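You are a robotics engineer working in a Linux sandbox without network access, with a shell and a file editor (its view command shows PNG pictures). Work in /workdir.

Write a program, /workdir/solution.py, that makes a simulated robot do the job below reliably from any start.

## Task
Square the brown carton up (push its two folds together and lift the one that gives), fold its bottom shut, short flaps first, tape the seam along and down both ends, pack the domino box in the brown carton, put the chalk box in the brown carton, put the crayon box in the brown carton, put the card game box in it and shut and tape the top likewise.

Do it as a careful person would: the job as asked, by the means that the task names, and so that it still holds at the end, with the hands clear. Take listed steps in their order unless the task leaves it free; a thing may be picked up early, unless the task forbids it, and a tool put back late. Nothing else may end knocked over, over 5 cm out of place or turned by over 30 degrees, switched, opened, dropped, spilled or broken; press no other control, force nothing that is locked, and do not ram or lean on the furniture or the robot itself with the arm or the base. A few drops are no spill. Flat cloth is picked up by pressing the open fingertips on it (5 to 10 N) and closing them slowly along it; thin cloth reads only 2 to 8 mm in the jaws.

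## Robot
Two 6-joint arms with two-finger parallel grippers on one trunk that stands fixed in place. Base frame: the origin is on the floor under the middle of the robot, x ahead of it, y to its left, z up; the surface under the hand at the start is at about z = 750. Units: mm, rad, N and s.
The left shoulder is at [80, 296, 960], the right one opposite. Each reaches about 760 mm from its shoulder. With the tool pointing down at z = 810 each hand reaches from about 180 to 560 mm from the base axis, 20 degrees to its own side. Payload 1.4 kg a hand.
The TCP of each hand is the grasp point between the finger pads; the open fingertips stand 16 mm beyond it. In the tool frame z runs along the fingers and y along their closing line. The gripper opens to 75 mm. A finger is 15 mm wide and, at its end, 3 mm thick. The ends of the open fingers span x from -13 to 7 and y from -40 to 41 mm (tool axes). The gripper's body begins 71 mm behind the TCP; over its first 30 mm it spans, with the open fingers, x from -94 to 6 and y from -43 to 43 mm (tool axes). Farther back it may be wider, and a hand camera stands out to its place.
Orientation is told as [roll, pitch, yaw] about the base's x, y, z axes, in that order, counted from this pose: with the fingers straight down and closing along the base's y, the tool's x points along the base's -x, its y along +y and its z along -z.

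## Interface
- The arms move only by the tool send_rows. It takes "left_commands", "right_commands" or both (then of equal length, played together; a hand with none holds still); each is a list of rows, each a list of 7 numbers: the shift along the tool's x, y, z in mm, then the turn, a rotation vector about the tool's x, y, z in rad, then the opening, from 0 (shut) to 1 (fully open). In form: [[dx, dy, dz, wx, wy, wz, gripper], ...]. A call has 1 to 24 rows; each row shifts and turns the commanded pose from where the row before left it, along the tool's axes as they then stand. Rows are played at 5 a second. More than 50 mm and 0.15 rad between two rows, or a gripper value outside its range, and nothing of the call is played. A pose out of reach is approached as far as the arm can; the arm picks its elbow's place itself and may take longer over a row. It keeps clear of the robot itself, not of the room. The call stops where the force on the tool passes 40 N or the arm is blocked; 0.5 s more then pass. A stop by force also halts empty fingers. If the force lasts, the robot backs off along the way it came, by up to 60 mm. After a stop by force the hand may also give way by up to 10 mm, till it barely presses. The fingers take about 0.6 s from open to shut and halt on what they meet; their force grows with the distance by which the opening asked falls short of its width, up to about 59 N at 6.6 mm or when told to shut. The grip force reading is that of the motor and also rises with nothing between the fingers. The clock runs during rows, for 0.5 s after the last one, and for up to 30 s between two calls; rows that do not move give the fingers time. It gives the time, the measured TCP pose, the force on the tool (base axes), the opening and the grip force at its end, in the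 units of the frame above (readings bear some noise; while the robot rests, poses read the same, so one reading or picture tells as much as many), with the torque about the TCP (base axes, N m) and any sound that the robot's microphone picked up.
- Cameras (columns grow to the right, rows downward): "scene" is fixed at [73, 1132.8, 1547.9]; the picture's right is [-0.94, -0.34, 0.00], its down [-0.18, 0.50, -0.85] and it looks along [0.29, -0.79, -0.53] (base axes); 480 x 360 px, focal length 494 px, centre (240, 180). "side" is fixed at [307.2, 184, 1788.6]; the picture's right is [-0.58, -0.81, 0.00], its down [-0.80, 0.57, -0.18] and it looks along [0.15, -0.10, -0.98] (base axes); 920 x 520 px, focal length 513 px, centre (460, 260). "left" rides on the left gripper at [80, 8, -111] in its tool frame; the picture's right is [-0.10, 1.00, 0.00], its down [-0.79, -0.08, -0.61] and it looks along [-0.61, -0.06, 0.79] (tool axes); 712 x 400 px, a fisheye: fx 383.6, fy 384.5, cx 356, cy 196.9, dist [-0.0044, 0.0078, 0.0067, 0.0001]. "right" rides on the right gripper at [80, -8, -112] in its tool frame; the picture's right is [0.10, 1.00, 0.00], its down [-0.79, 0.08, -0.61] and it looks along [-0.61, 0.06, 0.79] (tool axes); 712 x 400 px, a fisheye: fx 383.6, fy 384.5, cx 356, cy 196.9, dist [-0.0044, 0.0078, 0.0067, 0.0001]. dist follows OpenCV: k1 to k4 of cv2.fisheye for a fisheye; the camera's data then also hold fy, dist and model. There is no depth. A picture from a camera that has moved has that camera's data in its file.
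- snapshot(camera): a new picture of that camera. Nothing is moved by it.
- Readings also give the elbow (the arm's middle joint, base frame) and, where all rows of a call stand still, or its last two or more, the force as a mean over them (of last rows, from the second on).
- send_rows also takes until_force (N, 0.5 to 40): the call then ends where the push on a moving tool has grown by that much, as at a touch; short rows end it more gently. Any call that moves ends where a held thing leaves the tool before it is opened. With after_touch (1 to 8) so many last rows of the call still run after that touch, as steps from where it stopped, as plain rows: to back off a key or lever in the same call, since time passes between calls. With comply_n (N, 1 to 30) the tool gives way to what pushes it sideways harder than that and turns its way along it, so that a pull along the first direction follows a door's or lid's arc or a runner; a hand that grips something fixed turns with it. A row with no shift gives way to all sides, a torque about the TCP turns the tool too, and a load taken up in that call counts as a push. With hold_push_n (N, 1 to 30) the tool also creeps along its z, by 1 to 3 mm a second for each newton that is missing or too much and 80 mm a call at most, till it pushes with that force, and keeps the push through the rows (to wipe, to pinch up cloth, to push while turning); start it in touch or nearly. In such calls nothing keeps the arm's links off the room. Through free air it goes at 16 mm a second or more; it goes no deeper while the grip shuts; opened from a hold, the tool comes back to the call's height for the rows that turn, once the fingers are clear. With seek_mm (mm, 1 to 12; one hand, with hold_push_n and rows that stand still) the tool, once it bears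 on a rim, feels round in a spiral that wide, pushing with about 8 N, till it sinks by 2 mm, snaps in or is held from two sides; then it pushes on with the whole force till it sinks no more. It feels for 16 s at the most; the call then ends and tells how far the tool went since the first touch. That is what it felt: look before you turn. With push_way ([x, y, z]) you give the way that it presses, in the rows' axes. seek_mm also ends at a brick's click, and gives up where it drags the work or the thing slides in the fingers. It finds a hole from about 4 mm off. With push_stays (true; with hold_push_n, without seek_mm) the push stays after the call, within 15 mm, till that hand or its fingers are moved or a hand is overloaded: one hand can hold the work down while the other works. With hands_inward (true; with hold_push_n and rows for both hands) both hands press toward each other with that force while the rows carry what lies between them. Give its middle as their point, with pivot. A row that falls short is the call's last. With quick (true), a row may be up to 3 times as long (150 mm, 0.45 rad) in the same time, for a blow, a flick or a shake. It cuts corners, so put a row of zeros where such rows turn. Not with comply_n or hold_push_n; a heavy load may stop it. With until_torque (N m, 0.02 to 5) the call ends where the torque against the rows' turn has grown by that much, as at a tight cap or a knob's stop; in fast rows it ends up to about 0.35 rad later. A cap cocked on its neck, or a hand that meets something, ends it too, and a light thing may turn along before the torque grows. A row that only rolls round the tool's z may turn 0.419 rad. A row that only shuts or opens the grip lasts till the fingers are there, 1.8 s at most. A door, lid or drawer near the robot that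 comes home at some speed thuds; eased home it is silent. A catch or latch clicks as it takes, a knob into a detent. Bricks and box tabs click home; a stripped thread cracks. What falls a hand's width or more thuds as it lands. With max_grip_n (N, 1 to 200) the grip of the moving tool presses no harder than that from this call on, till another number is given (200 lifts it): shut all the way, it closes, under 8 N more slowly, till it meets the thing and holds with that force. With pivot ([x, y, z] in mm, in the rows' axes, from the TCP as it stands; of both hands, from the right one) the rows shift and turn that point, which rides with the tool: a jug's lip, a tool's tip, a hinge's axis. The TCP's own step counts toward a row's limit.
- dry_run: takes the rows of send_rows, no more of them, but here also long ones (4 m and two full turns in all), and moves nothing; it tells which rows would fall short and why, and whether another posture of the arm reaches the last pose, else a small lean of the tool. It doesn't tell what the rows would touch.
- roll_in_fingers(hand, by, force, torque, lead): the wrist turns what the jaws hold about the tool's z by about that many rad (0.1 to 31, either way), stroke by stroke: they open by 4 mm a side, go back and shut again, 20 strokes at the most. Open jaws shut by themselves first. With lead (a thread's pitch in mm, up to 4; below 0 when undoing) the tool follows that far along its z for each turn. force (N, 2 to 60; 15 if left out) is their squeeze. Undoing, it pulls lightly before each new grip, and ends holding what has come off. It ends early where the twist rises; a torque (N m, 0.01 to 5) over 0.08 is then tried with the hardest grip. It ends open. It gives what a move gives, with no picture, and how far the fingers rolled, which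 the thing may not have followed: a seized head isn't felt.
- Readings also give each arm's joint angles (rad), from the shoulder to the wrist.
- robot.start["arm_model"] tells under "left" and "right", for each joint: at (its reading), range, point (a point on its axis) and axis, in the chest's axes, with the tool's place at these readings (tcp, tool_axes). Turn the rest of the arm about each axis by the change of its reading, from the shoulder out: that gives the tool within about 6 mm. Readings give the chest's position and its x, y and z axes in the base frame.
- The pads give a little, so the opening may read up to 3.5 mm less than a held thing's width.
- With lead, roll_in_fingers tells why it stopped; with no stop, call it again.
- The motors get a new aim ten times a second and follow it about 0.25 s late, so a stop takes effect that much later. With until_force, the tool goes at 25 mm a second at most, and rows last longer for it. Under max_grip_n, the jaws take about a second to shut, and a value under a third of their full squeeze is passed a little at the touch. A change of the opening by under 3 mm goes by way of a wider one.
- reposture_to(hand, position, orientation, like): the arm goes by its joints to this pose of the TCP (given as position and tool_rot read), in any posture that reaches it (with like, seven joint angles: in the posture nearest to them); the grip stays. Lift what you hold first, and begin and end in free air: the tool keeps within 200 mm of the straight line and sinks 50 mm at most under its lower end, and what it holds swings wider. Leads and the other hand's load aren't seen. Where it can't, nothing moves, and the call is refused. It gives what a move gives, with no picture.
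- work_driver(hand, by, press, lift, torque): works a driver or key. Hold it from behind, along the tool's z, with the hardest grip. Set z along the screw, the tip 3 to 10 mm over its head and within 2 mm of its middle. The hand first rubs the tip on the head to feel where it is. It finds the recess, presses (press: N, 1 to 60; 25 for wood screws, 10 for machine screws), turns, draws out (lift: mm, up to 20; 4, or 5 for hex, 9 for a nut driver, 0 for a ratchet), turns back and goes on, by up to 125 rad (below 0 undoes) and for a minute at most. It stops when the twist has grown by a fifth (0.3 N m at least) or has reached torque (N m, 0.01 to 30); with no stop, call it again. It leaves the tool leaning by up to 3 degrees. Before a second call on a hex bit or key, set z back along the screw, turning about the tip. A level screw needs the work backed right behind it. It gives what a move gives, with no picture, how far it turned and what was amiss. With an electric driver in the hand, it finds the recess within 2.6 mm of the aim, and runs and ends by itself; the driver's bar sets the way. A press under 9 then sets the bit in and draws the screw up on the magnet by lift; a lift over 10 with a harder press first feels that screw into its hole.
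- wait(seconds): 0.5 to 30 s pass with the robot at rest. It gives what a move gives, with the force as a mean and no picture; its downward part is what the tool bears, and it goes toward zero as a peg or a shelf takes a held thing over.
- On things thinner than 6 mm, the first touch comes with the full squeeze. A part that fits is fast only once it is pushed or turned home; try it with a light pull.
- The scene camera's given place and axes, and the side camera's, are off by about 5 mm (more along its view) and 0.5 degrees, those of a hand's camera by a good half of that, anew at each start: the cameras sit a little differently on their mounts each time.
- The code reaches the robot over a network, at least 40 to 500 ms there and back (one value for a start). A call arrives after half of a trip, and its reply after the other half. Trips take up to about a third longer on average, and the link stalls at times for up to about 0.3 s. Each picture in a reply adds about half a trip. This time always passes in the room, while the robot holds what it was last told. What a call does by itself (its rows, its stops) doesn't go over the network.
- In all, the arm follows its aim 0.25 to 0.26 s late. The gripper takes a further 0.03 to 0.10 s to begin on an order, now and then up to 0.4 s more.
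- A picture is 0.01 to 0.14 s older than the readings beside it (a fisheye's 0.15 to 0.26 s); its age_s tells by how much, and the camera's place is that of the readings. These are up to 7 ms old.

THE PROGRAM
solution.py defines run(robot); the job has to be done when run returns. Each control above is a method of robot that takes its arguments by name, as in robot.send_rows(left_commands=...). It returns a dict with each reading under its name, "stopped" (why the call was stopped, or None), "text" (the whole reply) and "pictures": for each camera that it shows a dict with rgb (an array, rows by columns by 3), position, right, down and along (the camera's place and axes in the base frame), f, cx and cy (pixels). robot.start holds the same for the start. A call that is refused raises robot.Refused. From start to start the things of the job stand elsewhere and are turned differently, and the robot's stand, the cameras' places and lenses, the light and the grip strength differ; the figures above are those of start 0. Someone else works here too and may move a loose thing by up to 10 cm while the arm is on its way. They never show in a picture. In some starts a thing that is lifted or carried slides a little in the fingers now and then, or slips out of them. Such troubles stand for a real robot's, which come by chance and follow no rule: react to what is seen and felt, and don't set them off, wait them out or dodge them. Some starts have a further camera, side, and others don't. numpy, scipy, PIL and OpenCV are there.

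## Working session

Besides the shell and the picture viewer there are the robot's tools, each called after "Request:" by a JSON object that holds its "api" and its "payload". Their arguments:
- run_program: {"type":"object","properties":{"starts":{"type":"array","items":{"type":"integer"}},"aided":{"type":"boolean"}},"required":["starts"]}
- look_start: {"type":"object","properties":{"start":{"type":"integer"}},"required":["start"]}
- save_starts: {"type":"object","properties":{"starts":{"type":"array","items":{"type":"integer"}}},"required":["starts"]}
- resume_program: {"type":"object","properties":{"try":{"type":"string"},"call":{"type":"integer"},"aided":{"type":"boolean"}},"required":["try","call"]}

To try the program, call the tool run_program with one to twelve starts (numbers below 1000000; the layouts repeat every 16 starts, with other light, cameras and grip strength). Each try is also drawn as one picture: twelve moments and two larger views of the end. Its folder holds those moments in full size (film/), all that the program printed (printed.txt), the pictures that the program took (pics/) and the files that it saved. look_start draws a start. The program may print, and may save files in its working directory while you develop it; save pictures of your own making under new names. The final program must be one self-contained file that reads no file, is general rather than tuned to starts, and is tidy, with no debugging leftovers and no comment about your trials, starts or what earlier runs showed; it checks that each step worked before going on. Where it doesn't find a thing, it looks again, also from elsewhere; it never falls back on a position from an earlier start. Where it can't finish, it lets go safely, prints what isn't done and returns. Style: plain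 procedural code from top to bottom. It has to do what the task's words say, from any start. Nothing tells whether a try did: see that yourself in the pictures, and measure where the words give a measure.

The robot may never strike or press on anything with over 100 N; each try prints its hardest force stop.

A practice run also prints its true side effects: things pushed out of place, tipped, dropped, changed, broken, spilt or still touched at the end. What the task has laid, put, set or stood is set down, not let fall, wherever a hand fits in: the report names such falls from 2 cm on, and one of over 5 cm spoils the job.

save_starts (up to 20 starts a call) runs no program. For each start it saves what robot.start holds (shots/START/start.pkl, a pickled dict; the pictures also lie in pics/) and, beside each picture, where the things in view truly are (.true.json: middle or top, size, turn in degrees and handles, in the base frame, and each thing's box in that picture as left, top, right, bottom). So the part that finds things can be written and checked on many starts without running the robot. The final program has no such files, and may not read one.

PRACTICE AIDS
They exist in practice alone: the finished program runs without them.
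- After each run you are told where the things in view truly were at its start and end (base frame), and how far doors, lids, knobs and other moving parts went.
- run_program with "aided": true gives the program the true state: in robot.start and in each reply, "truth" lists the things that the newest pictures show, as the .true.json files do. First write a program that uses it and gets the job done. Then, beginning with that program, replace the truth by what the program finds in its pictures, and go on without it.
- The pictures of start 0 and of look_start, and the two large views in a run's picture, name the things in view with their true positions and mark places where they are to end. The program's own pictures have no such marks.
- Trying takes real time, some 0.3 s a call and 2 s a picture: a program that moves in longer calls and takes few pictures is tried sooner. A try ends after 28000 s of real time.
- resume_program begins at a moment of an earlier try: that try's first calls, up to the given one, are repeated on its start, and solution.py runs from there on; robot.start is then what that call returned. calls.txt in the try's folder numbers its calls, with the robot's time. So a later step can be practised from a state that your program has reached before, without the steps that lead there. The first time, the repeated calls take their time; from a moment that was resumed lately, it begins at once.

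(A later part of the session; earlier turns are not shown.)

```bash
cd /workdir; sed -n 1,430p src/c_steps.py
```

```text
# ---------------------------------------------------------------- loose boxes

def outline(centre, yaw, size, spacing=15.):
    xs = np.linspace(-size[0] / 2, size[0] / 2, int(size[0] / spacing) + 2)
    ys = np.linspace(-size[1] / 2, size[1] / 2, int(size[1] / spacing) + 2)
    return flat(centre) + np.array([(x, y, 0) for x in xs for y in ys]) @ about_z(yaw).T


def gap(points, area):
    """How far the nearest of the points lies outside a rectangle (centre, yaw, size)."""
    centre, yaw, size = area
    beyond = np.abs((points - centre) @ about_z(yaw))[..., :2] - np.array(size[:2]) / 2
    return (np.linalg.norm(np.maximum(beyond, 0), axis=-1) + np.minimum(beyond.max(axis=-1), 0)).min(axis=-1)


def on_board(points):
    centre, yaw = world['board']
    return (np.array(BOARD_SIZE) / 2 - np.abs((points - centre) @ about_z(yaw))[..., :2]).min(axis=(-1, -2))


def box_areas(but=None):
    return [(*world['boxes'][name], BOXES[name]) for name in world['boxes'] if name != but]


def gun_areas(hub, yaw):
    turn = about_z(yaw)
    return [(hub, yaw, (112, 112)), (hub + turn @ vec(80, -42, 0), yaw - 25, (95, 55)),
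            (hub + turn @ vec(-115, -25, 0), yaw, (135, 30))]


def work_areas():
    """Where the carton is tipped and turned."""
    spot = world['spot']
    return [(spot, 90, (236, 268)), (spot, 122, (240, 180)), (spot, TAPING_HEADING, (240, 180)),
            (spot + vec(0, -235, 0), 0, (150, 70))]


def box_tool(yaw, pitch=0., tilt=0.):
    """Tool axes over a box, with the camera toward yaw and lowered by pitch."""
    return about_z(yaw) @ about_x(tilt) @ about_y(pitch) @ np.diag([1., -1., -1.])


def box_grip(name, centre, yaw, pitch, tilt, along):
    return (flat(centre) + heading(yaw) * along + UP * (BOARD_TOP + max(BOXES[name][2], 28) - 1),
            box_tool(yaw, pitch, tilt), min(1., (BOXES[name][1] + 26) / 75), ZERO)


def hand_room(aim, bulk, but, beam_gap=12.):
    """Free room round a hand that is down on the board."""
    tips = aim[0] + block((-26, -aim[2] * 37.5 - 6, 0), (7, aim[2] * 37.5 + 6, 0)) @ aim[1].T
    hand = aim[0] + HAND_OUTLINE @ aim[1].T
    return min([gap(tips, area) for area in box_areas(but) + gun_areas(*world['gun'])]
               + [distance_to_block(hand, *bulk).min() - 12, distance_to_block(hand, *left_fence()).min() - 12,
                  (distance_to_block(hand, *BEAM) - np.where(HAND_OUTLINE[:, 0] < -40, 22, 2)).min() - beam_gap,
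                  distance_to_block(tips, *BEAM).min() - 8 - beam_gap])


def choose_grip(name, centre, yaw, packing, hands, bulk):
    """The cost, hand and attitude (yaw, pitch, tilt) of the best grip on a box, or None."""
    along, wanted = grip_style(name, packing)
    choices = []
    for hand in hands:
        for way in (yaw, yaw + 180):
            for pitch, tilt in sorted(((pitch, tilt) for pitch in (-8, 0, 8, 14, 20) for tilt in (0, 6, -6, 12, -12)),
                                      key=lambda angles: abs(angles[0] - wanted) + 2 * abs(angles[1])):
                aim = box_grip(name, centre, way, pitch, tilt, along)
                if margin(hand, aim) > 0.12 and hand_room(aim, bulk, name) > 0:
                    cost = abs(pitch - wanted) + 2 * abs(tilt) + np.linalg.norm(flat(centre - ARM_BASE[hand])) / 10
                    choices.append((cost - 10 * min(margin(hand, aim), 0.4), hand, (way, pitch, tilt)))
                    break
    return min(choices, default=None)


def grip_style(name, packing):
    """How far from its middle a box is held, and the hand's pitch.

    To be packed it is held by one end, so that the other hangs lower and is set down first.
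    """
    return (BOXES[name][0] / 2 - 15, PACKING[name][2]) if packing else (0., 0)


def hover(hand, aim, height):
    return within_reach(hand, shifted(aim, UP * height))


def approach(hand, aim, height):
    make_way(hand, aim[0])
    swing(**{hand: hover(hand, aim, height + 30)})
    move(rest=1, **{hand: [hover(hand, aim, height)]})


def lift_away(hand):
    move(step=40, **{hand: [hover(hand, arms['aim'][hand], 80)]})


def drag_box(name):
    """Push a box that cannot be gripped where it lies to a place where it can."""
    centre, yaw = world['boxes'][name]
    points = outline(centre, yaw, BOXES[name])
    others = box_areas(name) + gun_areas(*world['gun']) + [world['bulk'][:3]]
    choices = []
    for hand, skew, ahead, clearance in product(HANDS, range(0, 360, 15), (True, False), (15, 4, -10)):
        way = heading(yaw + skew)
        tool, edge = (box_tool(yaw + skew, 12), 7) if ahead else (box_tool(yaw + skew + 180, -8), -13)
        behind = flat(centre) + way * (((points - centre) @ way).min() - clearance) + UP * (BOARD_TOP + 10)
        start = within_reach(hand, fingertip(behind, tool, 0.35, edge=edge))
        if margin(hand, start) < 0.1 or start[1][2, 2] > -0.6 or hand_room(start, world['bulk'], name, 0) < 0:
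            continue
        for travel in (35, 55, 80, 110, 150):
            end = within_reach(hand, fingertip(behind + way * (travel + clearance), tool, 0.35, edge=edge))
            room = min([gap(points + way * travel * k, area) for area in others for k in (0.5, 1)]
                       + [on_board(points + way * travel) + 10, hand_room(end, world['bulk'], name, 0) + 10])
            if margin(hand, end) > 0.1 and room > 0:
                cost = travel + 2 * abs(wrapped(skew, 90)) - 5 * min(room, 15) - 6 * clearance
                choices.append((cost, len(choices), hand, start, end, centre + way * travel * 0.85))
    for _, _, hand, start, end, goal in sorted(choices):
        if choose_grip(name, goal, yaw, True, HANDS, world['bulk']):
            approach(hand, start, 70)
            move(step=12, **{hand: [start]})
            move(step=12, rest=1, **{hand: [end]})
            world['boxes'][name] = goal, yaw
            lift_away(hand)
            withdraw(hand)
            return
    raise Trouble(f'the {name} is out of reach')


def pick_box(name, packing, hands=HANDS):
    """Grip a box and lift it; gives the hand and its pitch."""
    along = grip_style(name, packing)[0]
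    for _ in range(6):
        find_box(name)
        choice = (choose_grip(name, *world['boxes'][name], packing, hands, world['bulk'])
                  or choose_grip(name, *world['boxes'][name], packing, HANDS, world['bulk']))
        if choice is None:
            drag_box(name)
            continue
        _, hand, (way, pitch, tilt) = choice
        expected = world['boxes'][name][0]
        approach(hand, box_grip(name, expected, way, pitch, tilt, along), 100)
        if see_box(name, hand) and np.linalg.norm(world['boxes'][name][0] - expected) < 30:
            centre, yaw = world['boxes'][name]
            way += wrapped(yaw - way, 180)
            aim = box_grip(name, centre, way, pitch, tilt, along)
            if margin(hand, aim) > 0 and hand_room(aim, world['bulk'], name) > -10:
                above = hover(hand, aim, 40)
                move(**{hand: [above]})
                move(step=15, rest=1, **{hand: [shifted(aim, flat(settle(hand, above)))]})
                settle(hand, aim, 4.)
                set_jaws(hand, 0., BOX_GRIP)
                move(step=20, **{hand: [hover(hand, (*aim[:2], 0., ZERO), 55)]})
                if holds_box(name, hand):
                    arms['held'][hand] = (box_corners(name, centre, way) - aim[0]) @ aim[1]
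                    return hand, pitch
                move(step=15, **{hand: [(*aim[:2], 0., ZERO)]} if jaw_width(hand) > 5 else {hand: [above]})
                set_jaws(hand, 1.)
        lift_away(hand)
        withdraw(hand)
    raise Trouble(f'the {name} could not be gripped')


def holds_box(name, hand):
    return -6 < jaw_width(hand) - BOXES[name][1] < 4


def parking_place(name, hand, pitch, areas):
    """The cost, centre and yaw of a free place outside the areas from which a box can later be packed."""
    start = world['boxes'][name][0]
    hub, gun_yaw = world['gun']
    solid = box_areas(name) + gun_areas(hub, gun_yaw)
    standing = world['spot'], 90, (LENGTH + 20, WIDTH + 20), BOARD_TOP + 175
    centres = outline(*world['board'], BOARD_SIZE, 15.)
    choices = []
    for yaw in range(0, 180, 15):
        points = centres[:, None] + outline(ZERO, yaw, BOXES[name], 25.)
        cost = (np.linalg.norm(centres - flat(start), axis=1) + 40 * np.maximum(0, 5 - on_board(points))
                - 40 * np.minimum(np.min([gap(points, area) for area in solid], axis=0), 20)
                - 20 * np.minimum(np.min([gap(points, area) for area in areas], axis=0), 15)
                - 3 * np.minimum(gap(points, (hub - heading(gun_yaw) * 50, gun_yaw, (220, 110))), 50))
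        choices += [(cost[k], tuple(centres[k]), yaw) for k in range(len(centres))
                    if np.linalg.norm(flat(centres[k] - ARM_BASE[hand])) < 530]
    for cost, centre, yaw in sorted(choices)[:1500]:
        for way in (yaw, yaw - 180):
            aim = box_grip(name, vec(*centre), way, pitch, 0, 0)
            if margin(hand, aim) > 0.2 and hand_room(aim, world['bulk'], name) > 0 and choose_grip(
                    name, vec(*centre), way, True, HANDS, standing):
                return cost, vec(*centre), way
    return np.inf, start, world['boxes'][name][1]


def move_box_clear(name, areas):
    hand = min(HANDS, key=lambda hand: parking_place(name, hand, 0, areas)[0])
    hand, pitch = pick_box(name, False, [hand])
    _, centre, yaw = parking_place(name, hand, pitch, areas)
    aim = box_grip(name, centre, yaw, pitch, 0, 0)
    holding = (*aim[:2], 0., ZERO)
    approach(hand, holding, 60)
    move(step=15, rest=1, **{hand: [shifted(holding, flat(settle(hand, hover(hand, holding, 60))) - UP * 2)]})
    set_jaws(hand, aim[2])
    arms['held'][hand] = []
    world['boxes'][name] = centre, yaw
    lift_away(hand)
    withdraw(hand)


def clear_areas(areas, also_taken=()):
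    for name in list(world['boxes']):
        if min(gap(outline(*world['boxes'][name], BOXES[name]), area) for area in areas) < 0:
            move_box_clear(name, areas + list(also_taken))


# ---------------------------------------------------------------- squaring up

def flat_area(centre, yaw, room=0.):
    """The flat carton, from the middle of the long wall that it lies on."""
    return centre - heading(yaw + 90) * 70, yaw, (241 + 2 * room, 340 + 2 * room)


def fold_areas(centre, yaw):
    """Where the fingers come down beside the flat carton's two folds."""
    turn = about_z(yaw)
    return [(centre + turn @ vec(0, 130, 0), yaw, (70, 60)), (centre + turn @ vec(45, 190, 0), yaw, (110, 80)),
            (centre + turn @ vec(20, -262, 0), yaw, (90, 44))]


def swept_areas(goal, goal_yaw):
    """Where the flat carton and the fingers pass on its way to a goal."""
    start, start_yaw, _ = world['tube']
    places = [(start + (goal - start) * share, start_yaw + (goal_yaw - start_yaw) * share) for share in (0, 0.5, 1)]
    return ([flat_area(*place, 12) for place in places[1:]]
            + [(centre + about_z(yaw) @ vec(8, side * 190 - 70, 0), yaw, (60, 44)) for centre, yaw in places for side in (1, -1)])


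def squaring_place():
    """The nearest place on the board where both arms have room and can push hard on the folds."""
    centre, yaw, _ = world['tube']
    board = world['board'][0]
    nearest = max(385., board[0] - 75)
    goal = vec(np.clip(centre[0], nearest, nearest + 20), np.clip(centre[1], -25, min(105., board[1] + 85)), 0)
    return (centre, yaw) if np.linalg.norm(goal - centre) < 22 and abs(yaw) < 7 else (goal, 0.)


def at_folds(centre, yaw, out=0., up=2., push=0., press=0.):
    """Upright shut fingers of both hands at the flat carton's two folds."""
    across = heading(yaw + 90)
    return {hand: within_reach(hand, fingertip(flat(centre) + across * (SIDE[hand] * (173 + out) - 70) + UP * (BOARD_TOP + up),
                                               box_tool(yaw + 180), 0., -across * SIDE[hand] * push - UP * press), -across)
            for hand in HANDS}


def hover_both(station, height):
    return {hand: hover(hand, aim, height) for hand, aim in station.items()}


def slide_flat_carton(goal, goal_yaw):
    """Take the flat carton lightly between its folds and draw it over the board."""
    for _ in range(3):
        expected, yaw, _ = world['tube']
        swing(**hover_both(at_folds(expected, yaw, 18), 110))
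        see_tube()
        if np.linalg.norm(world['tube'][0] - expected) < 25:
            break
    centre, yaw, _ = world['tube']
    move_both([at_folds(centre, yaw, 18, up) for up in (50, 17)], step=25)
    move_both([at_folds(centre, yaw, 18, -4)], step=3.5)
    move_both([at_folds(centre, yaw, push=3, press=1.5), at_folds(centre, yaw, push=7, press=1)], step=6, rest=1)
    move_both([at_folds(centre + (goal - centre) * share, yaw + (goal_yaw - yaw) * share, up=5, push=7)
               for share in np.linspace(0, 1, 5)], step=10, rest=2)
    move_both([at_folds(goal, goal_yaw, up=4), at_folds(goal, goal_yaw, 14, 10)], step=12)
    move_both([hover_both(at_folds(goal, goal_yaw, 18), 90)])
    world['tube'] = goal, goal_yaw, 0.
    withdraw(*HANDS)
    see_tube()


def corner_offset(angle):
    """From the right-hand fold on the board to the corner that rises, in the lying carton's axes."""
    return vec(0, -140 * cos(radians(angle)), 140 * sin(radians(angle)))


def at_left_fold(turn, point, force=ZERO, lean=48.):
    tool = turn @ about_x(-lean) @ np.diag([-1., 1., -1.])
    return within_reach('left', fingertip(point, tool, 0., turn @ force), -turn[:, 1])


def at_right_fold(turn, point, force=ZERO, risen=0.):
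    tool = turn @ axes(vec(0.05 + 0.35 * risen, 0.09, -1), vec(-1, 0, 0))
    return within_reach('right', fingertip(point, tool, 0., turn @ force), -turn[:, 1])


def left_fold():
    centre, yaw, _ = world['tube']
    return about_z(yaw), flat(centre) + UP * BOARD_TOP + heading(yaw + 90) * 100


def felt(hand, point, way):
    """The point, moved along a way to where the hand's fingers are."""
    return point + way * ((tip_position(hand) - point) @ way)


def open_tube(lean):
    """Push the two folds together and lift the right one, which gives, until the walls stand."""
    turn, fold = left_fold()
    across = turn[:, 1]

    def left(point, force=ZERO):
        return at_left_fold(turn, point, force, lean)

    for _ in range(3):
        expected = fold
        swing(left=left(fold + across * 18 + UP * 110), right=at_right_fold(turn, fold - across * 358 + UP * 110))
        see_tube()
        turn, fold = left_fold()
        across = turn[:, 1]
        if np.linalg.norm(fold - expected) < 25:
            break
    corner = fold + turn @ (corner_offset(world['tube'][2]) - vec(0, 200, 0)) * vec(1, 1, 0)
    move(step=25, left=[left(fold + across * 18 + UP * z) for z in (50, 17)],
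         right=[at_right_fold(turn, corner - across * 18 + UP * z) for z in (50, 17)])
    move(step=3.5, left=[left(fold + across * 18 - UP * 5)], right=[at_right_fold(turn, corner - across * 18 - UP * 4)])
    move(step=6, rest=1, left=[left(fold + UP * 2, vec(0, -4, -2.5))], right=[at_right_fold(turn, corner + UP * 2, vec(0, 4, -1.5))])
    fold, corner = felt('left', fold, across), felt('right', corner, across)
    if abs((fold - corner) @ across - 342) > 16:
        move(left=[hover('left', left(fold + across * 18), 60)], right=[hover('right', at_right_fold(turn, corner - across * 18), 60)])
        return

    def raise_corner(stations, step):
        lefts, rights = [], []
        for angle, push in stations:
            way = unit(vec(0, 200, 0) - corner_offset(angle))
            lefts.append(left(fold + UP * 2, vec(0, -push * way[1], -2)))
            rights.append(at_right_fold(turn, corner + across * 140 + turn @ corner_offset(angle) + UP * (3 - angle / 8),
                                        way * push, min(1., angle / 70)))
        move(step=step, rest=1, left=lefts, right=rights)

    try:
        raise_corner(((0, 12),), 14)
        raise_corner(((4, 22), (5, 33), (5, 33), (7, 33), (9, 33), (9, 33), (15, 24), (22, 17), (30, 12), (42, 9)), 15)
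        opened = np.linalg.norm(tip_position('left') - tip_position('right')) < 331
        if not opened:
            raise_corner(((22, 12), (3, 8)), 14)
    except Stopped:
        opened = False
    if not opened:
        move(left=[left(fold + across * 18 + UP * 5)], right=[at_right_fold(turn, corner - across * 18 + UP * 5)])
        move(**{hand: [hover(hand, arms['aim'][hand], 60)] for hand in HANDS})
        return
    raise_corner(((60, 6), (78, 5), (95, 4.5)), 14)
    fold = felt('left', fold, across)
    move(step=16, rest=1, left=[left(fold + UP * 2, vec(0, 0, -2))],
         right=[at_right_fold(turn, fold + turn @ corner_offset(angle) - UP * 8 - across * (200 + back), ZERO, 1.)
                for angle, back in ((70, 0), (50, 5), (35, 15), (20, 30))])
    move(left=[left(fold + across * 20 + UP * 40), left(fold + across * 45 + UP * 90)], right=[hover('right', arms['aim']['right'], 70)])
    world['tube'] = fold - across * 100, world['tube'][1], 45.
    world['bulk'] = fold - across * 160, world['tube'][1], (242, 320), BOARD_TOP + 110


def set_creases(most):
    """Fold the walls well past square, so that they stay square when they spring back."""
    turn, fold = left_fold()
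    across, sprung = turn[:, 1], world['tube'][2]
    tool = turn @ axes(vec(0.25, 0.58, -1), vec(-1, 0, 0))

    def hook(angle, force=ZERO, up=0., back=0.):
        lead = fold + turn @ corner_offset(angle) + UP * (7 + up) + across * (36 - 200 - back)
        return within_reach('right', fingertip(lead - tool[:, 1] * 21.5, tool, 40 / 75, turn @ force), -tool[:, 1])

    def prop(out, up, force=ZERO):
        return at_left_fold(turn, fold + across * out + UP * up, force, 40.)

    swing(left=prop(45, 100), right=hook(sprung, up=65, back=15))
    move(left=[prop(20, 50), prop(14, 17)], right=[hook(sprung, up=45, back=15), hook(sprung, up=25, back=15)])
    move(step=4, left=[prop(10, -3)], right=[hook(sprung, up=3, back=15)])
    move(step=12, rest=1, left=[prop(2, 2, vec(0, 0, -2))], right=[hook(sprung, up=3)])
    move(step=12, rest=1, left=[prop(0, 2, vec(0, -3, -2))],
         right=[hook(angle, vec(0, 2, 0), 2) for angle in np.arange(sprung + 12, 75, 15)]
         + [hook(max(80, sprung), vec(0, 3, -1)), hook(95, vec(0, 3, -6))])
    fold = felt('left', fold, across) - across * 2
    move(step=20, rest=1, left=[prop(90, 75)], right=[hook(95, vec(0, 2, -6))])
    move(step=12, rest=1, right=[hook(angle, vec(0, 1.5, -6)) for angle in np.linspace(100, most, 4)])
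    dwell(CREASE_TIME)
    move(step=12, rest=1, right=[hook(angle, -UP * push) for angle, push in ((120, 5), (112, 4), (95, 3))]
         + [hook(85, up=8, back=12), hook(75, up=30, back=25)])
    move(right=[hover('right', arms['aim']['right'], 50)])
    world['tube'] = fold - across * 100, world['tube'][1], 85.
    world['bulk'] = *world['tube'][:2], (242, 215), BOARD_TOP + 145


def place_flat_carton():
    """Make room for the work and bring the flat carton to where it can be squared."""
    for _ in range(3):
        centre, yaw, _ = world['tube']
        goal, goal_yaw = squaring_place()
        swept = swept_areas(goal, goal_yaw) if goal is not centre else []
        clear_areas(work_areas() + fold_areas(goal, goal_yaw) + swept, [flat_area(centre, yaw)])
        if not swept:
            break
        slide_flat_carton(goal, goal_yaw)


def square_up():
    leans, overs = [48, 48, 53, 44, 50, 46], [135, 142, 146]
    while world['tube'][2] < (80 if len(overs) > 1 else 74):
        if not leans or not overs:
            raise Trouble('the carton does not stay square')
        if world['tube'][2] < 15:
            place_flat_carton()
            open_tube(leans.pop(0))
        else:
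            set_creases(overs.pop(0))
        withdraw(*HANDS)
        see_tube()


# ---------------------------------------------------------------- turning the carton over

def pointing_in(hand):
    """Tool axes of a hand that points at the carton from its own side."""
    return leaning(heading(-92 * SIDE[hand]), 60) @ about_z(-60 * SIDE[hand])


def clamp_aim(hand, centre, turn, force=0., out=0.):
    """A hand on its short wall: the right on two fingers that turn with the carton, the left on one point."""
    outward = turn[:, 1] * SIDE[hand]
    point = centre + outward * (LENGTH / 2 + 1 + out)
    if hand == 'left':
        return fingertip(point, pointing_in(hand), 0., -outward * force)
    forward = turn @ about_y(32)[:, 0]
    tool = axes(forward * sin(radians(32)) - outward * cos(radians(32)), -forward - outward)
    return fingertip(point, tool, 62 / 75, -outward * force, 4.)
```

```bash
cd /workdir; sed -n 430,840p src/c_steps.py
```

```text
    return fingertip(point, tool, 62 / 75, -outward * force, 4.)


def tip_over(centre, way, low, high):
    """Clamp the carton between its short walls, lift it, tip it a quarter forward and set it down.

    low and high are its extent from the centre: (ahead, up).
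    """
    rise = max(0., BOARD_TOP + 88 - centre[2])
    centre, goal, yaw = centre + UP * rise, world['spot'] + vec(rise, 0, 0), way - 90
    corners = block((low[0], -LENGTH / 2, low[1] - rise), (high[0], LENGTH / 2, high[1] - rise))

    def clamps(middle, turn, force=0., out=0.):
        return {hand: clamp_aim(hand, middle, turn, force, out) for hand in HANDS}

    while abs(yaw) > 4 and margin('right', clamps(centre, about_z(yaw), out=38)['right']) < 0.08:
        yaw *= 0.8
    turn = about_z(yaw)
    swing(**hover_both(clamps(centre, turn, out=38), 50))
    move_both([clamps(centre, turn, out=20)])
    move_both([clamps(centre, turn, 1.), clamps(centre, turn, CLAMP_FORCE)], step=6, rest=1)
    stations = []
    for share in np.linspace(0, 1, 11):
        turn = about_z(yaw * (1 - share) ** 2) @ about_y(90 * share)
        middle = flat(centre + (goal - centre) * share) + UP * (BOARD_TOP + 26 - (corners @ turn[2]).min())
        stations.append(clamps(middle, turn, CLAMP_FORCE))
    move_both(stations, step=22, rest=1)
    middle = middle - UP * 28
    move_both([clamps(middle, turn, CLAMP_FORCE), clamps(middle, turn, 1.)], step=6, rest=1)
    move_both([hover_both(clamps(middle, turn, out=15), 8), hover_both(clamps(middle, turn, out=35), 45)], step=12)
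    world['carton'] = world['spot'], 90.
    world['bulk'] = world['spot'] + vec(high[1] + low[1], 0, 0) / 2, 0, (high[1] - low[1], LENGTH), BOARD_TOP + high[0] - low[0]
    withdraw(*HANDS)


def stand_bottom_up():
    centre, yaw, angle = world['tube']
    middle = flat(centre) + UP * (BOARD_TOP + 2) + about_z(yaw) @ corner_offset(angle) / 2
    tip_over(middle, yaw + 90, (-121, -72), (121, 72))
    see_carton(BOTTOM_UP_Z)


def turn_crosswise(level):
    """Push at two opposite corners until the short walls face the arms again."""
    centre, start = world['carton']

    def corners(share, out=0., up=0.):
        way = start + (90 - start) * share
        middle = centre + (world['spot'] - centre) * share + UP * (level + up)
        return {hand: fingertip(middle + SIDE[hand] * (heading(way) * (LENGTH / 2 + 1 + out) + heading(way - 90) * 48 * np.sign(start - 90)),
                                pointing_in(hand)) for hand in HANDS}

    swing(**corners(0, 45, 60))
    move_both([corners(0, 25)])
    move_both([corners(share) for share in np.linspace(0, 1, 7)], step=10, rest=1)
    move_both([corners(1, 20), corners(1, 35, 60)], step=20)
    world['carton'] = world['spot'], 90.
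    world['bulk'] = *world['carton'], (LENGTH, WIDTH), level + 53
    withdraw(*HANDS)


def turn_upright():
    repeat(turn_crosswise, BOTTOM_UP_Z, lambda: abs(world['carton'][1] - 90) < 12, 'the carton does not turn')
    centre, way = world['carton']
    tip_over(flat(centre) + UP * BOTTOM_UP_Z, way, (-73, -121), (73, 53))
    see_carton_on_side()
    centre, way = world['carton']
    tip_over(flat(centre) - heading(way - 90) * 22 + UP * (BOARD_TOP + 73), way, (-99, -73), (75, 73))
    see_carton(UPRIGHT_Z)


# ---------------------------------------------------------------- flaps

def carton_axes(level):
    """The middle of the upper rim, the way along the seam toward the near end, and the way across it."""
    centre, way = world['carton']
    return flat(centre) + UP * (level + HEIGHT / 2), heading(way), heading(way - 90)


def on_flap(hinge, inward, angle, tool, force=0., off=0.):
    """Shut fingers on the outside of a flap that is folded in by an angle."""
    c, s = cos(radians(angle)), sin(radians(angle))
    normal = UP * s - inward * c
    return fingertip(hinge + (UP * c + inward * s) * 55 + normal * (2 + off), tool, 0., -normal * force,
                     np.interp(angle, [30, 80], [-10, 4]))


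def fold_short_flaps(level):
    """Fold both in against each other and hold them well past level, so that they stay down."""
    rim, along, _ = carton_axes(level)
    pointing = {'left': heading(180 + max(90., bearing(along))), 'right': heading(min(90., bearing(along)))}

    def press(angle, force=0., off=0.):
        lean = np.interp(angle, [0, 45, 90, 125], [55, 45, 33, 28])
        return {hand: on_flap(rim + along * SIDE[hand] * LENGTH / 2, -along * SIDE[hand], angle,
                              leaning(pointing[hand], lean), force, off) for hand in HANDS}

    swing(**{hand: hover(hand, aim, 45) for hand, aim in press(0, off=45).items()})
    move_both([press(0, off=30)])
    move_both([press(0, off=5), press(20, 2), press(45, 4)], step=12, rest=1)
    move_both([press(70, 5), press(90, 5), press(110, 5), press(125, 4), press(136, 4)], step=12, rest=1)
    dwell(CREASE_TIME)
    move_both([press(110), press(90), press(70), press(45, off=5), press(20, off=40)], step=18)
    withdraw(*HANDS)


def turn_for_taping(level):
    """Take the carton by a standing long flap and swing it round so that the gun can run along its seam."""
    def grip(centre, way, up, opening):
        point = flat(centre) + UP * (level + HEIGHT / 2 + 48 + up) + heading(way - 90) * WIDTH / 2 + heading(way) * 30
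        return point, leaning(-heading(way), 45), opening, ZERO

    centre, way = world['carton']
    goal = world['spot']
    swing(left=grip(centre, way, 75, 0.8))
    move(step=20, rest=1, left=[grip(centre, way, 0, 0.8)])
    set_jaws('left', 0., 200)
    move(step=15, turn=0.1, rest=2, left=[grip(centre + (goal - centre) * k, way + (TAPING_HEADING - way) * k, 3 * (k < 1), 0.)
                                          for k in np.linspace(0, 1, 9)])
    set_jaws('left', 0.6)
    move(left=[grip(goal, TAPING_HEADING, 75, 0.6)])
    world['carton'] = goal, TAPING_HEADING
    world['bulk'] = *world['carton'], (LENGTH, WIDTH), level + 121
    withdraw('left')


def fold_long_flaps(level):
    """Fold both shut and hold them a while; they spring back about halfway."""
    rim, _, across = carton_axes(level)
    pointing = {'left': heading(265), 'right': across}

    def press(angle, force=0., off=0.):
        lean = np.interp(angle, [0, 90], [54, 50])
        return {hand: on_flap(rim + UP * 3.5 + across * SIDE[hand] * WIDTH / 2, -across * SIDE[hand], angle,
                              leaning(pointing[hand], lean), force, off) for hand in HANDS}

    swing(**{hand: hover(hand, aim, 50) for hand, aim in press(0, off=50).items()})
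    move_both([press(0, off=30)])
    for angle, force in ((5, 2), (20, 6), (35, 8), (50, 9), (65, 10), (80, 10), (92, 11)):
        move_both([press(angle, force)], step=10, rest=1)
    dwell(CREASE_TIME)
    move_both([press(70, 2), press(50, off=5), press(35, off=25)], step=15)
    world['bulk'] = *world['carton'], (LENGTH, WIDTH), rim[2] + 50
    withdraw(*HANDS)


def repeat(step, level, done, complaint):
    for _ in range(3):
        step(level)
        see_carton(level)
        if done():
            return
    raise Trouble(complaint)


def fold_flaps(level):
    repeat(fold_short_flaps, level, lambda: min(world['short']) > 72, 'the short flaps do not stay folded')
    repeat(turn_for_taping, level, lambda: abs(world['carton'][1] - TAPING_HEADING) < 6
           and np.linalg.norm(world['carton'][0] - world['spot']) < 18, 'the carton does not turn')
    repeat(fold_long_flaps, level, lambda: min(world['long']) > 38, 'the long flaps do not stay folded')


# ---------------------------------------------------------------- tape gun

def gun_grip(second):
    """The hand's place in the gun's axes: camera toward the handle's end, or, for taping, toward the roller."""
    if second:
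        return GUN_HANDLE, axes(vec(sin(radians(15)), 0, -cos(radians(15))), vec(1, 0, 0))
    return GUN_HANDLE - vec(10, 0, 0), axes(vec(sin(radians(12)), 0, -cos(radians(12))), vec(-1, 0, 0))


def gun_aim(roller, gun, second=True, opening=0., force=ZERO):
    place, tool = gun_grip(second)
    return roller + gun @ place, gun @ tool, opening, force


def lying_gun_aim(hub, yaw, second, opening=0.):
    return gun_aim(flat(hub) + UP * GUN_LYING_Z - about_z(yaw) @ GUN_HUB, about_z(yaw), second, opening)


def roller_position():
    position, tool = pose('right')
    place, grip = gun_grip(True)
    return position - tool @ grip.T @ place


def holds_gun():
    return 15 < jaw_width('right') < 30


def bear_gun(second):
    place, tool = gun_grip(second)
    arms['load']['right'] = 3.7, tool.T @ (vec(-115, 55, 0) - place), tool.T @ -place
    arms['held']['right'] = (GUN_OUTLINE - place) @ tool


def grip_gun(second):
    """Look at the lying gun from above, grip its handle and lift it a little."""
    for _ in range(4):
        expected = world['gun'][0]
        approach('right', lying_gun_aim(*world['gun'], False, 1.), 120)
        if not see_gun():
            lift_away('right')
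            find_gun()
        elif np.linalg.norm(world['gun'][0] - expected) < 30:
            aim = lying_gun_aim(*world['gun'], second, 0.75)
            if margin('right', aim) < 0:
                return False
            swing(right=backed(aim, 90))
            move(right=[backed(aim, 45)])
            move(step=15, rest=2, right=[shifted(aim, flat(settle('right', backed(aim, 45))) - UP * 2)])
            set_jaws('right', 0., 200)
            if holds_gun():
                bear_gun(second)
                move(step=15, rest=1, right=[shifted(lying_gun_aim(*world['gun'], second), UP * 45)])
                return True
            set_jaws('right', 0.75)
            move(right=[backed(aim, 90)])
    raise Trouble('the tape gun could not be gripped')


def lay_gun(hub, yaw, second):
    aim = lying_gun_aim(hub, yaw, second)
    move(step=20, turn=0.1, right=[shifted(aim, UP * 45)])
    move(step=8, rest=1, right=[shifted(aim, flat(settle('right', shifted(aim, UP * 45))))])
    arms['load']['right'], arms['held']['right'] = None, []
    set_jaws('right', 0.)
    set_jaws('right', 0.75)
    move(right=[backed(arms['aim']['right'], 100)])
    world['gun'] = hub, yaw


def regrip_place():
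    """A free place near the gun where it lies so turned that the hand can take it either way round."""
    hub, yaw = world['gun']
    taken = box_areas() + work_areas()
    choices = []
    for shift in outline(ZERO, 0, (200, 100), 20.):
        for turned in range(int(yaw), int(yaw) + 100, 5):
            if on_board((hub + shift)[None]) > 42 and min(
                    margin('right', lying_gun_aim(hub + shift, turned, second)) for second in (False, True)) > 0.2:
                points = np.vstack([outline(*area, 25.) for area in gun_areas(hub + shift, turned)])
                room = min(gap(points, area) for area in taken)
                choices.append((np.linalg.norm(shift) / 10 + (turned - yaw) / 3 - 2 * min(room, 25), tuple(hub + shift), turned))
    _, place, turned = min(choices)
    return vec(*place), turned


def take_gun():
    for _ in range(3):
        if margin('right', lying_gun_aim(*world['gun'], True)) > 0.05 and grip_gun(True):
            move(step=25, right=[shifted(arms['aim']['right'], UP * 90)])
            return
        grip_gun(False)
        lay_gun(*regrip_place(), False)
    raise Trouble('the tape gun could not be taken for taping')


def put_gun_down():
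    swing(right=shifted(lying_gun_aim(*world['gun'], True), UP * 110))
    lay_gun(*world['gun'], True)
    lift_away('right')
    withdraw('right')


def put_gun_back():
    grip_gun(False)
    lay_gun(*world['gun home'], False)
    lift_away('right')
    withdraw('right')


# ---------------------------------------------------------------- taping

def seam_aim(level, spot, height, pitch, push=0., press=0., offset=ZERO):
    """The roller at a spot along the seam and a height over it, pushing along the seam and pressing down."""
    rim, along, _ = carton_axes(level)
    c, s = cos(radians(pitch)), sin(radians(pitch))
    nose, back = -along * c - UP * s, UP * c - along * s
    return gun_aim(rim + along * spot + UP * (5.3 + height) + offset, np.column_stack([nose, back, np.cross(nose, back)]),
                   force=along * push - UP * press)


def astride_seam(level, up=0., force=ZERO):
    rim, along, _ = carton_axes(level)
    return fingertip(rim + along * 70 + UP * (5.2 + up), leaning(-along, 38), 0.9, force, 7.)


def beside_seam(level, up=0., force=ZERO):
    rim, along, across = carton_axes(level)
    return fingertip(rim + across * 53 + UP * (5.2 + up), leaning(about_z(-45) @ -along, 47) @ about_z(-50), 0., force, 7.)


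def run_tape(level):
    """Roll one strip up the far end, along the seam and down the near end, and cut it."""
    ready = seam_aim(level, -150, 75, 80)
    move(rest=1, right=[ready])
    error = see_roller(level)
    rim, along, across = carton_axes(level)
    lane, lead = -error, ZERO

    def roll(step, *stations, **hold):
        nonlocal lead
        move(step=step, rest=1, right=[seam_aim(level, *station, offset=lane + lead) for station in stations], **hold)
        lead = across * np.clip((lead - 0.7 * (roller_position() - rim - lane)) @ across, -15, 15)

    firm, against = [astride_seam(level, 0, -UP * 17)], [astride_seam(level, 0, -UP * 18 - along * 4)]
    swing(left=astride_seam(level, 75))
    move(step=10, rest=1, left=[astride_seam(level, 30)] + firm)
    roll(25, (-145, -52, 80))
    roll(10, (-122, -52, 80))
    roll(8, (-116, -52, 80, 6), left=against)
    lane = lane + along * np.clip((roller_position() - rim - lane) @ along + 115, -12, 12)
    roll(6, (-116, -25, 80, 6, -1))
    roll(6, (-116, 0, 80, 6, -1))
    roll(8, (-118, 4, 80, 1), (-120, 42, 78), left=firm)
    roll(8, (-106, 42, 76, 1))
    landing = -104 + max(0., -96 - (roller_position() - rim - lane) @ along)
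    roll(6, (landing, 18, 76, 1))
    roll(6, (landing + 5, 12.5, 76, 1, 7))
    roll(6, (-68, 12.5, 76, 2, 7))
    firm, against = [beside_seam(level, 0, -UP * 15)], [beside_seam(level, 0, -UP * 18 + along * 4)]
    move(step=15, left=[astride_seam(level, 22)])
    move(step=15, rest=1, left=[beside_seam(level, 25)] + firm)
    for spot, pitch in ((-35, 66), (-5, 57), (20, 51), (45, 47), (70, 45), (92, 44)):
        roll(8, (spot, 12.5, pitch, 2, 7))
    roll(8, (98, 18, 44), (130, 24, 44), (130, -8, 42))
    roll(6, (116, -8, 38, -7), left=against)
    roll(6, (116, -30, 38, -7, 1))
    roll(6, (116, -52, 38, -7, 1))
    roll(6, (116, -52, 52, -3))
    roll(10, (142, -50, 52), left=firm)
    roll(20, (135, 50, 52))
    move(step=20, left=[beside_seam(level, 20), backed(beside_seam(level, 20), 90)])
    move(right=[seam_aim(level, 0, 75, 60), ready])
    withdraw('left')


def tape_seam(level):
    take_gun()
    swing(right=seam_aim(level, -160, 75, 80))
    run_tape(level)
    see_carton(level)
    put_gun_down()


# ---------------------------------------------------------------- packing

def slot_aims(hand, slot, floor):
    """The way of a held box from above the open carton down to its slot, as deep as the hand's camera clears the flaps."""
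    rim, along, across = carton_axes(UPRIGHT_Z)
    way = bearing(-across)

    def at(share, z, aside):
        tool = box_tool(way, 0, -12 * share * slot / 58)
        return within_reach(hand, (flat(rim) + along * slot * share - across * aside + UP * z, tool, 0., ZERO))

    underside = arms['held'][hand][np.argsort(arms['held'][hand][:, 2])[4:]]
    centred = -underside[:, 0].mean()
    low = max(BOARD_TOP + 62, BOARD_TOP + 6 + floor - (underside @ at(1, 820, 40)[1][2]).min())
    return [at(0.2, z, centred) for z in (1012, 975, 935)] + [at(0.2, 888, 40), at(0.3, 852, 40), at(1, 846, 39), at(1, low, 39)]


def pack_box(name):
    slot, floor, _ = PACKING[name]
    hand, _ = pick_box(name, True)
    lift_away(hand)
    make_way(hand, world['carton'][0])
    swing(**{hand: slot_aims(hand, slot, floor)[0]})
    aims = slot_aims(hand, slot, floor)
    offset = flat(settle(hand, aims[0]))
    move(step=15, **{hand: [shifted(aim, offset) for aim in aims[1:4]]})
    offset = flat(settle(hand, aims[3]))
    move(step=10, rest=1, **{hand: [shifted(aim, offset) for aim in aims[4:]]})
    offset = flat(settle(hand, aims[-1], 4.))
    opening = (BOXES[name][1] + 10) / 75
    set_jaws(hand, opening)
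    arms['held'][hand] = []
    move(step=20, **{hand: [(*shifted(aim, offset)[:2], opening, ZERO) for aim in aims[-2::-1]]})
    del world['boxes'][name]
    withdraw(hand)
    see_carton(UPRIGHT_Z)


def pack():
    for name in BOXES:
        pack_box(name)


# ---------------------------------------------------------------- the job

def prepare():
    survey()
    board, yaw = world['board']
    world['spot'] = vec(max(405., board[0] - 95), min(15., board[1] + 85), 0)
    world['gun home'] = world['gun']


def begin(robot):
    world.update(boxes={}, carton=None, bulk=NOTHING, shape=NO_SHAPE, board=None, faults={camera: np.zeros(12) for camera in CAMERAS})
    arms.update(robot=robot, reply=robot.start, heard='', astray=set(), sent={}, aim={}, load={hand: None for hand in HANDS},
                held={hand: [] for hand in HANDS})
    for hand in HANDS:
        accept_pose(hand, min(1., jaw_width(hand) / 75))


STEPS = [prepare, square_up, stand_bottom_up, lambda: fold_flaps(BOTTOM_UP_Z), lambda: tape_seam(BOTTOM_UP_Z), turn_upright,
         pack, lambda: fold_flaps(UPRIGHT_Z), lambda: tape_seam(UPRIGHT_Z), put_gun_back]
```

```bash
cd /workdir; cat dev/aid.py; cat dev/vh.py; cat dev/ed.py; cat dev/fk.sh
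```

```text
"""dev wrapper: builds the job from src/, adds logging, checkpoints and (optionally) truth in place of vision"""
import sys,pickle,os,types,time,copy
sys.path.insert(0,'/workdir/dev')
import numpy as np, lib, steps
from kin import *
np.set_printoptions(precision=1,suppress=True,linewidth=200)
def build(vision):
    J=types.ModuleType('job')
    for f in ['a_motion']+(['b_vision'] if vision else [])+['c_steps']:
        exec(compile(open(f'/workdir/src/{f}.py').read(),f+'.py','exec'),J.__dict__)
    return J
class Spy:
    def __init__(s,r,n=0): s.r=r; s.start=r.start; s.n=n; s.last=r.start; s.log=[]; s.truth={}; s.pics=[]; s.cur={}; s.note(r.start)
    def note(s,r):
        if 'left_position' in r: s.last=r
        for t in r.get('truth') or []: s.truth[t['name']]=t
        s.cur={t['name']:t for t in r.get('truth') or []} or getattr(s,'cur',{})
    def T(s): return s.cur
    @property
    def Refused(s): return s.r.Refused
    def __getattr__(s,k):
        def f(**kw):
            r=getattr(s.r,k)(**kw); s.n+=1; s.note(r)
            if hasattr(s,'hook'): s.hook(k,kw,r)
            return r
        return f
def fmt(v): return ' '.join(f'{x:.0f}' for x in v)
def state(spy):
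    T=spy.T(); o=steps.cpose(spy) if T else None; g=lambda n:(f"{T['brown carton '+n]['now']:.0f}" if 'brown carton '+n in T else '?')
    if o is None: return ''
    return f"C {fmt(o[0])} top {o[1][0,0]:.2f} {o[1][1,0]:.2f} {o[1][2,0]:.2f} az {degrees(atan2(o[1][1,1],o[1][0,1]))%180:.0f} th {o[2]:.0f} b "+' '.join(g(k+' bottom flap') for k in('left','right','front','back'))+' t '+' '.join(g(k+' top flap') for k in('left','right','front','back'))
def truth_layer(J,spy,fake):
    W=J.world
    def snap(tag,hands=J.HANDS,fixed=()):
        if fake or getattr(J,'NOSNAP',0): return
        P={}
        for c in list(hands)+list(fixed): P[c]=spy.snapshot(camera=c)['pictures'][c]
        spy.pics.append(dict(tag=tag,n=spy.n,pics=P,truth=copy.deepcopy(spy.T()),alltruth=copy.deepcopy(spy.truth),world=copy.deepcopy(W),reply={k:v for k,v in spy.last.items() if k not in('pictures','truth')}))
    def gun():
        g=spy.truth['red tape gun']; W['gun']=J.flat(np.array(g['centre'])+Rz(radians(g['yaw']))@V(31,7.5,0)),g['yaw']
    def box(n): t=spy.truth[n]; W['boxes'][n]=J.flat(t['centre']),t['yaw']
    def survey():
        J.swing(**{h:(*J.arm_chain(h,V(-J.SIDE[h]*0.3,0,1.6,1.45,0,0))[:2],1.,J.ZERO) for h in J.HANDS}); snap('survey',fixed=('scene','side'))
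        import lay; k=int(os.environ.get('LAY') or os.getcwd().split('start')[-1])%16; W['board']=V(*lay.BOARD[k],0),0.
        for n,t in {**lay.truth(k+16),**lay.truth(k)}.items(): spy.truth.setdefault(n,t)
        spy.truth.setdefault('red tape gun',{'centre':[lay.BOARD[k][0]+9,lay.BOARD[k][1]-360,788],'yaw':0})
        for n in J.BOXES: box(n)
        gun(); t=spy.truth['brown carton inside']; y=t['yaw']+90; W['tube']=J.flat(np.array(t['top'])+Rz(radians(y))@V(45,0,0)),y,0.
    def see_tube():
        snap('tube',fixed=('scene',))
        if fake: return True
        c,R,th=steps.cpose(spy); W['tube']=J.flat(c-R@V(0,-70*cos(radians(th)),70*sin(radians(th)))),degrees(atan2(R[1,1],R[0,1]))-90,th; return True
    def carton(tag,level=None):
        snap(tag,fixed=('scene',))
        if fake: W['short']=W['long']=(90,90); return True
        c,R,th=steps.cpose(spy); want={J.BOTTOM_UP_Z:-1,J.UPRIGHT_Z:1,None:0}[level]
        if abs(R[2,0]-want)>0.15 or level and abs(c[2]-level)>12: raise J.Trouble('carton stands wrong')
        end='bottom' if want<0 else 'top'; g=lambda n:spy.truth.get(f'brown carton {n} {end} flap',{'now':0})['now']
        W['short']=g('left'),g('right'); W['long']=g('front'),g('back')
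        c,R,th=steps.cpose(spy); a=degrees(atan2(R[1,1],R[0,1]))%180 if abs(R[2,1])<.7 else degrees(atan2(R[1,0],R[0,0]))%180
        W['carton']=J.flat(c),a; return True
    def see_box(n,h):
        snap('box '+n,(h,))
        if not fake: box(n)
        return True
    def see_gun():
        snap('gun',('right',))
        if not fake: gun()
        return True
    def see_roller(level):
        snap(f'roller {level}',('left',),('scene',))
        if fake: return J.ZERO
        p,R=J.pose('right'); err=lib.true_gun(spy.truth['red tape gun'],R@J.gun_grip(True)[1].T)[0]-J.roller_position(); print('roller error',err); return err
    J.__dict__.update(survey=survey,see_tube=see_tube,see_carton=lambda l:carton(f'carton {l}',l),see_carton_on_side=lambda:carton('side'),
        see_box=see_box,find_box=lambda n:None if fake else box(n),see_gun=see_gun,find_gun=gun,see_roller=see_roller)
def make(vision=False,frm=None,steps_=None,patch=None):
    """frm=(run,step): go on from that run's checkpoint"""
    def run(robot):
        fake=type(robot).__name__=='Fake2'; J=build(vision); spy=Spy(robot); J.begin(spy); first=0; marks={}
        if not vision: truth_layer(J,spy,fake)
        if frm:
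            marks=pickle.load(open(f'/workdir/runs/{frm[0]}/marks.pkl','rb')); m=marks[frm[1]]; first=frm[1]; marks={k:v for k,v in marks.items() if k<first}
            J.world.update(m['world']); J.arms.update(m['arms']); spy.n=m['n']; spy.truth={**m['truth'],**spy.truth}
        if patch: patch(J,spy)
        out=open('trace.txt','w')
        def hook(k,kw,r):
            if fake: return robot.check(J,k,kw)
            if k=='snapshot': return
            f=sys._getframe(2); names=[]
            while f and f.f_code.co_filename in('a_motion.py','b_vision.py','c_steps.py'):
                if f.f_code.co_filename!='a_motion.py': names.append(f'{f.f_code.co_name}:{f.f_lineno}')
                f=f.f_back
            hs=[h for h in J.HANDS if h+'_commands' in kw]; J.arms['reply']=r
            s=f"{spy.n} t{r['clock']:.0f} {'<'.join(names[:2])} "+' '.join(f"{h[0]}[{fmt(J.pose(h)[0]-J.arms['aim'][h][0])} F {fmt(r[h+'_wrist_force'])} w{J.jaw_width(h):.0f}]" for h in hs)+' | '+state(spy)
            g=spy.T().get('red tape gun')
            if g and J.arms['load']['right'] and J.world['carton'] and any(n.startswith('run_tape') for n in names):
                o=steps.cpose(spy); e=J.heading(J.world['carton'][1]); A=np.array([e,np.cross(e,lib.UP),lib.UP])
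                if o: s+=' roller '+fmt(A@(lib.true_gun(g,J.pose('right')[1]@J.gun_grip(True)[1].T)[0]-o[0]-lib.UP*52.3))
            for n in J.BOXES:
                if n in spy.T() and any(x.startswith(('pack_box','pick_box','drag','move_box')) for x in names):
                    t=spy.T()[n]
                    if np.abs(np.array(t['centre'])-seen.get(n,0)).max()>1.5: s+=f" {n[:4]} {fmt(t['centre'])} y{t['yaw']:.0f} t{t.get('tilt',0):.0f}"
                    seen[n]=np.array(t['centre'])
            s+=' '+' '.join(l[:150] for l in r['text'].split('\n') if l.startswith(('heard','stopped')) or 'reach' in l)
            print(s,file=out,flush=True)
        seen={}; spy.hook=hook
        try:
            for i in range(first,(steps_ or len(J.STEPS))+1):
                marks[i]=dict(n=spy.n,world=copy.deepcopy(J.world),arms={k:copy.deepcopy(v) for k,v in J.arms.items() if k not in('robot','reply')},truth=copy.deepcopy(spy.truth),reply={k:v for k,v in spy.last.items() if k!='pictures'})
                pickle.dump(marks,open('marks.pkl','wb')); print('step',i,'call',spy.n,'t',spy.last['clock'],'' if fake else state(spy),flush=True)
                if i<(steps_ or len(J.STEPS)): J.STEPS[i]()
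        except J.Trouble:
            print(''.join(l for l in __import__('traceback').format_exc().splitlines(True)[-7:]),state(spy) if not fake else '')
        finally:
            pickle.dump(spy.pics,open('looks.pkl','wb'))
    return run
"""vision harness"""
import sys,pickle,glob,types,copy,time
sys.path.insert(0,'/workdir/dev')
import numpy as np,cv2,aid,lay,steps,lib
from kin import *
J=aid.build(True)
RUNS=sorted(f.split('/')[-2] for f in glob.glob('/workdir/runs/*/looks.pkl'))
_c={}
def looks(run):
    if run not in _c:
        _c.clear(); _c[run]=pickle.load(open(f'/workdir/runs/{run}/looks.pkl','rb'))
    return _c[run]
def board(run): return V(*lay.BOARD[int(run.split('start')[1])%16],0)
FAULTS=[{c:np.zeros(12) for c in J.CAMERAS}]
class Rob:
    def __init__(s,l): s.l=l; s.start={'pictures':l['pics']}
    def snapshot(s,camera): return {**s.l['reply'],'pictures':{camera:s.l['pics'][camera]}}
    def wait(s,seconds): return s.l['reply']
def enter(l):
    J.arms.update(robot=Rob(l),reply=l['reply'],heard='',held={'left':[],'right':[]},load={'left':None,'right':None})
    J.world.clear(); J.world.update(copy.deepcopy(l['world'])); J.world['faults']=copy.deepcopy(FAULTS[0])
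def views(l,cams=None):
    enter(l); return [J.as_view(c,p) for c,p in l['pics'].items() if not cams or c in cams]
class TT:
    def __init__(s,l): s.l=l
    def T(s): return s.l['truth']
def cpose(l): return steps.cpose(TT(l))
def tile(ims,path='/workdir/v/a.png',W=1500):
    w=max(i.shape[1] for i in ims); h=max(i.shape[0] for i in ims); n=max(1,min(len(ims),W//w)); O=np.zeros((h*((len(ims)+n-1)//n),w*n,3),np.uint8)
    for k,i in enumerate(ims): O[k//n*h:k//n*h+i.shape[0],k%n*w:k%n*w+i.shape[1]]=i
    cv2.imwrite(path,O)
def bgr(l,v): return l['pics'][v['name']]['rgb'][...,::-1].copy()
def wire(im,v,faces,col=(255,0,255)):
    for f in faces:
        for a,b in zip(f,np.roll(f,1,0)):
            uv=J.project(v,np.linspace(a,b,12))
            if np.abs(uv).max()<3000: cv2.polylines(im,[np.round(uv*16).astype(np.int32)],False,col,1,cv2.LINE_AA,4)
    return im
UP=J.UP; ZERO=J.ZERO
def tgun(l):
    g=l['alltruth']['red tape gun']; return J.flat(np.array(g['centre'])+Rz(radians(g['yaw']))@V(31,7.5,0)),g['yaw']
def err(got,true,per=180,off=0): return V(*(got[0]-true[0]-off)[:2],J.wrapped(got[1]-true[1],per))
def tbox(l,n): t=l['alltruth'][n]; return J.flat(t['centre']),t['yaw']
def uniq():
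    d={}
    for r in RUNS:
        if looks(r) and looks(r)[0]['tag']=='survey': d[r.split('start')[1]]=r
    return list(d.values())
def fill(run,l):
    k=int(run.split('start')[1])%16
    for n,t in {**lay.truth(k+16),**lay.truth(k)}.items(): l['alltruth'].setdefault(n,t)
    l['alltruth'].setdefault('red tape gun',{'centre':[lay.BOARD[k][0]+9,lay.BOARD[k][1]-360,788],'yaw':0})
def rel(run,t):
    """a true (centre,yaw) as it would be with the board as found"""
    c,y=J.world['board']; return c+J.about_z(y)@(t[0]-board(run)),t[1]+y
def ttube(l):
    c,R,th=cpose(l); return J.flat(c-R@V(0,-70*cos(radians(th)),70*sin(radians(th)))),degrees(atan2(R[1,1],R[0,1]))-90,th
def each(tag,runs=None):
    seen=set()
    for run in runs or RUNS[::-1]:
        if run<'040': continue
        for i,l in enumerate(looks(run)):
            if l['tag'].startswith(tag):
                k=(run.split('start')[1],tuple(np.round(np.r_[l['reply']['left_position'],l['reply']['right_position']]/3)),l['tag'],tuple(np.round(cpose(l)[0]/3)) if cpose(l) else 0)
                if k in seen: continue
                seen.add(k); fill(run,l); yield run,i,l
def setup(run,l,cams=None):
    vs=views(l,cams); J.world.update(shape=J.NO_SHAPE,board=(board(run),0.)); return vs

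def start_look(run):
    st=pickle.load(open(f"/workdir/shots/{run.split('start')[1]}/start.pkl",'rb')); return dict(pics=st['pictures'],reply=st,world={})
_cal={}
def calibrate(run,cams=None,extra=1):
    """start pictures, survey and the first watch look"""
    FAULTS[0]={c:np.zeros(12) for c in J.CAMERAS}
    if (run,str(cams)) not in _cal:
        L=looks(run); ls=[start_look(run),L[0]]+[l for l in L if l['tag']=='tube' and l['reply']['left_position'][2]>930 and l['reply']['left_gripper_width']>70][:extra]
        vs=sum((views(l,cams) for l in ls),[]); J.world['board']=None; ok=J.find_board(vs); _cal[run,str(cams)]=J.world['faults'],J.world['board'],J.world.get('debug'),len(ls)
    FAULTS[0]=_cal[run,str(cams)][0]; return _cal[run,str(cams)]
def setup(run,l,cams=None):
    b=calibrate(run)[1]; vs=views(l,cams); J.world.update(shape=J.NO_SHAPE,board=b); return vs
class Ed:
    def __init__(s,f): s.f='/workdir/'+f; s.s=open(s.f).read()
    def rep(s,a,b,n=1):
        assert s.s.count(a)>=1,a
        assert n==0 or s.s.count(a)==n,('count',s.s.count(a),a)
        s.s=s.s.replace(a,b)
    def between(s,a,b,new):
        i=s.s.index(a); j=s.s.index(b,i) if b else len(s.s); s.s=s.s[:i]+new+s.s[j:]
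    def save(s): open(s.f,'w').write(s.s)
#!/bin/bash
# all warnings once, with the starts where they occur
cd /workdir; for s in "$@"; do echo $s; done | xargs -P2 -I{} sh -c 'python dev/fake2.py {} > /tmp/fk_{}.txt 2>&1'
python - "$@" <<'P'
import sys,re,collections
W=collections.OrderedDict(); T=[]
for s in sys.argv[1:]:
    L=open(f'/tmp/fk_{s}.txt').read().split('\n')
    for l in L:
        m=re.match(r'\s+FAKE (.*) (\S+)$',l)
        if m: W.setdefault(m[1].replace("'",''),[]).append(f'{s}:{m[2]}')
        elif l.startswith('=='): T.append(s+':'+l.split()[4])
        elif 'Trouble' in l or 'Error' in l: print(s,*[x.split('"')[-1].strip(', ') for x in L if x.startswith('  File')][-4:],l)
        elif l.startswith('#'): print(s,l)
for k,v in W.items(): print(k,*(v if len(v)<5 else [f'{len(v)}x',min(v,key=lambda x:float(x.split(':')[1]))]))
print(*T)
P
```

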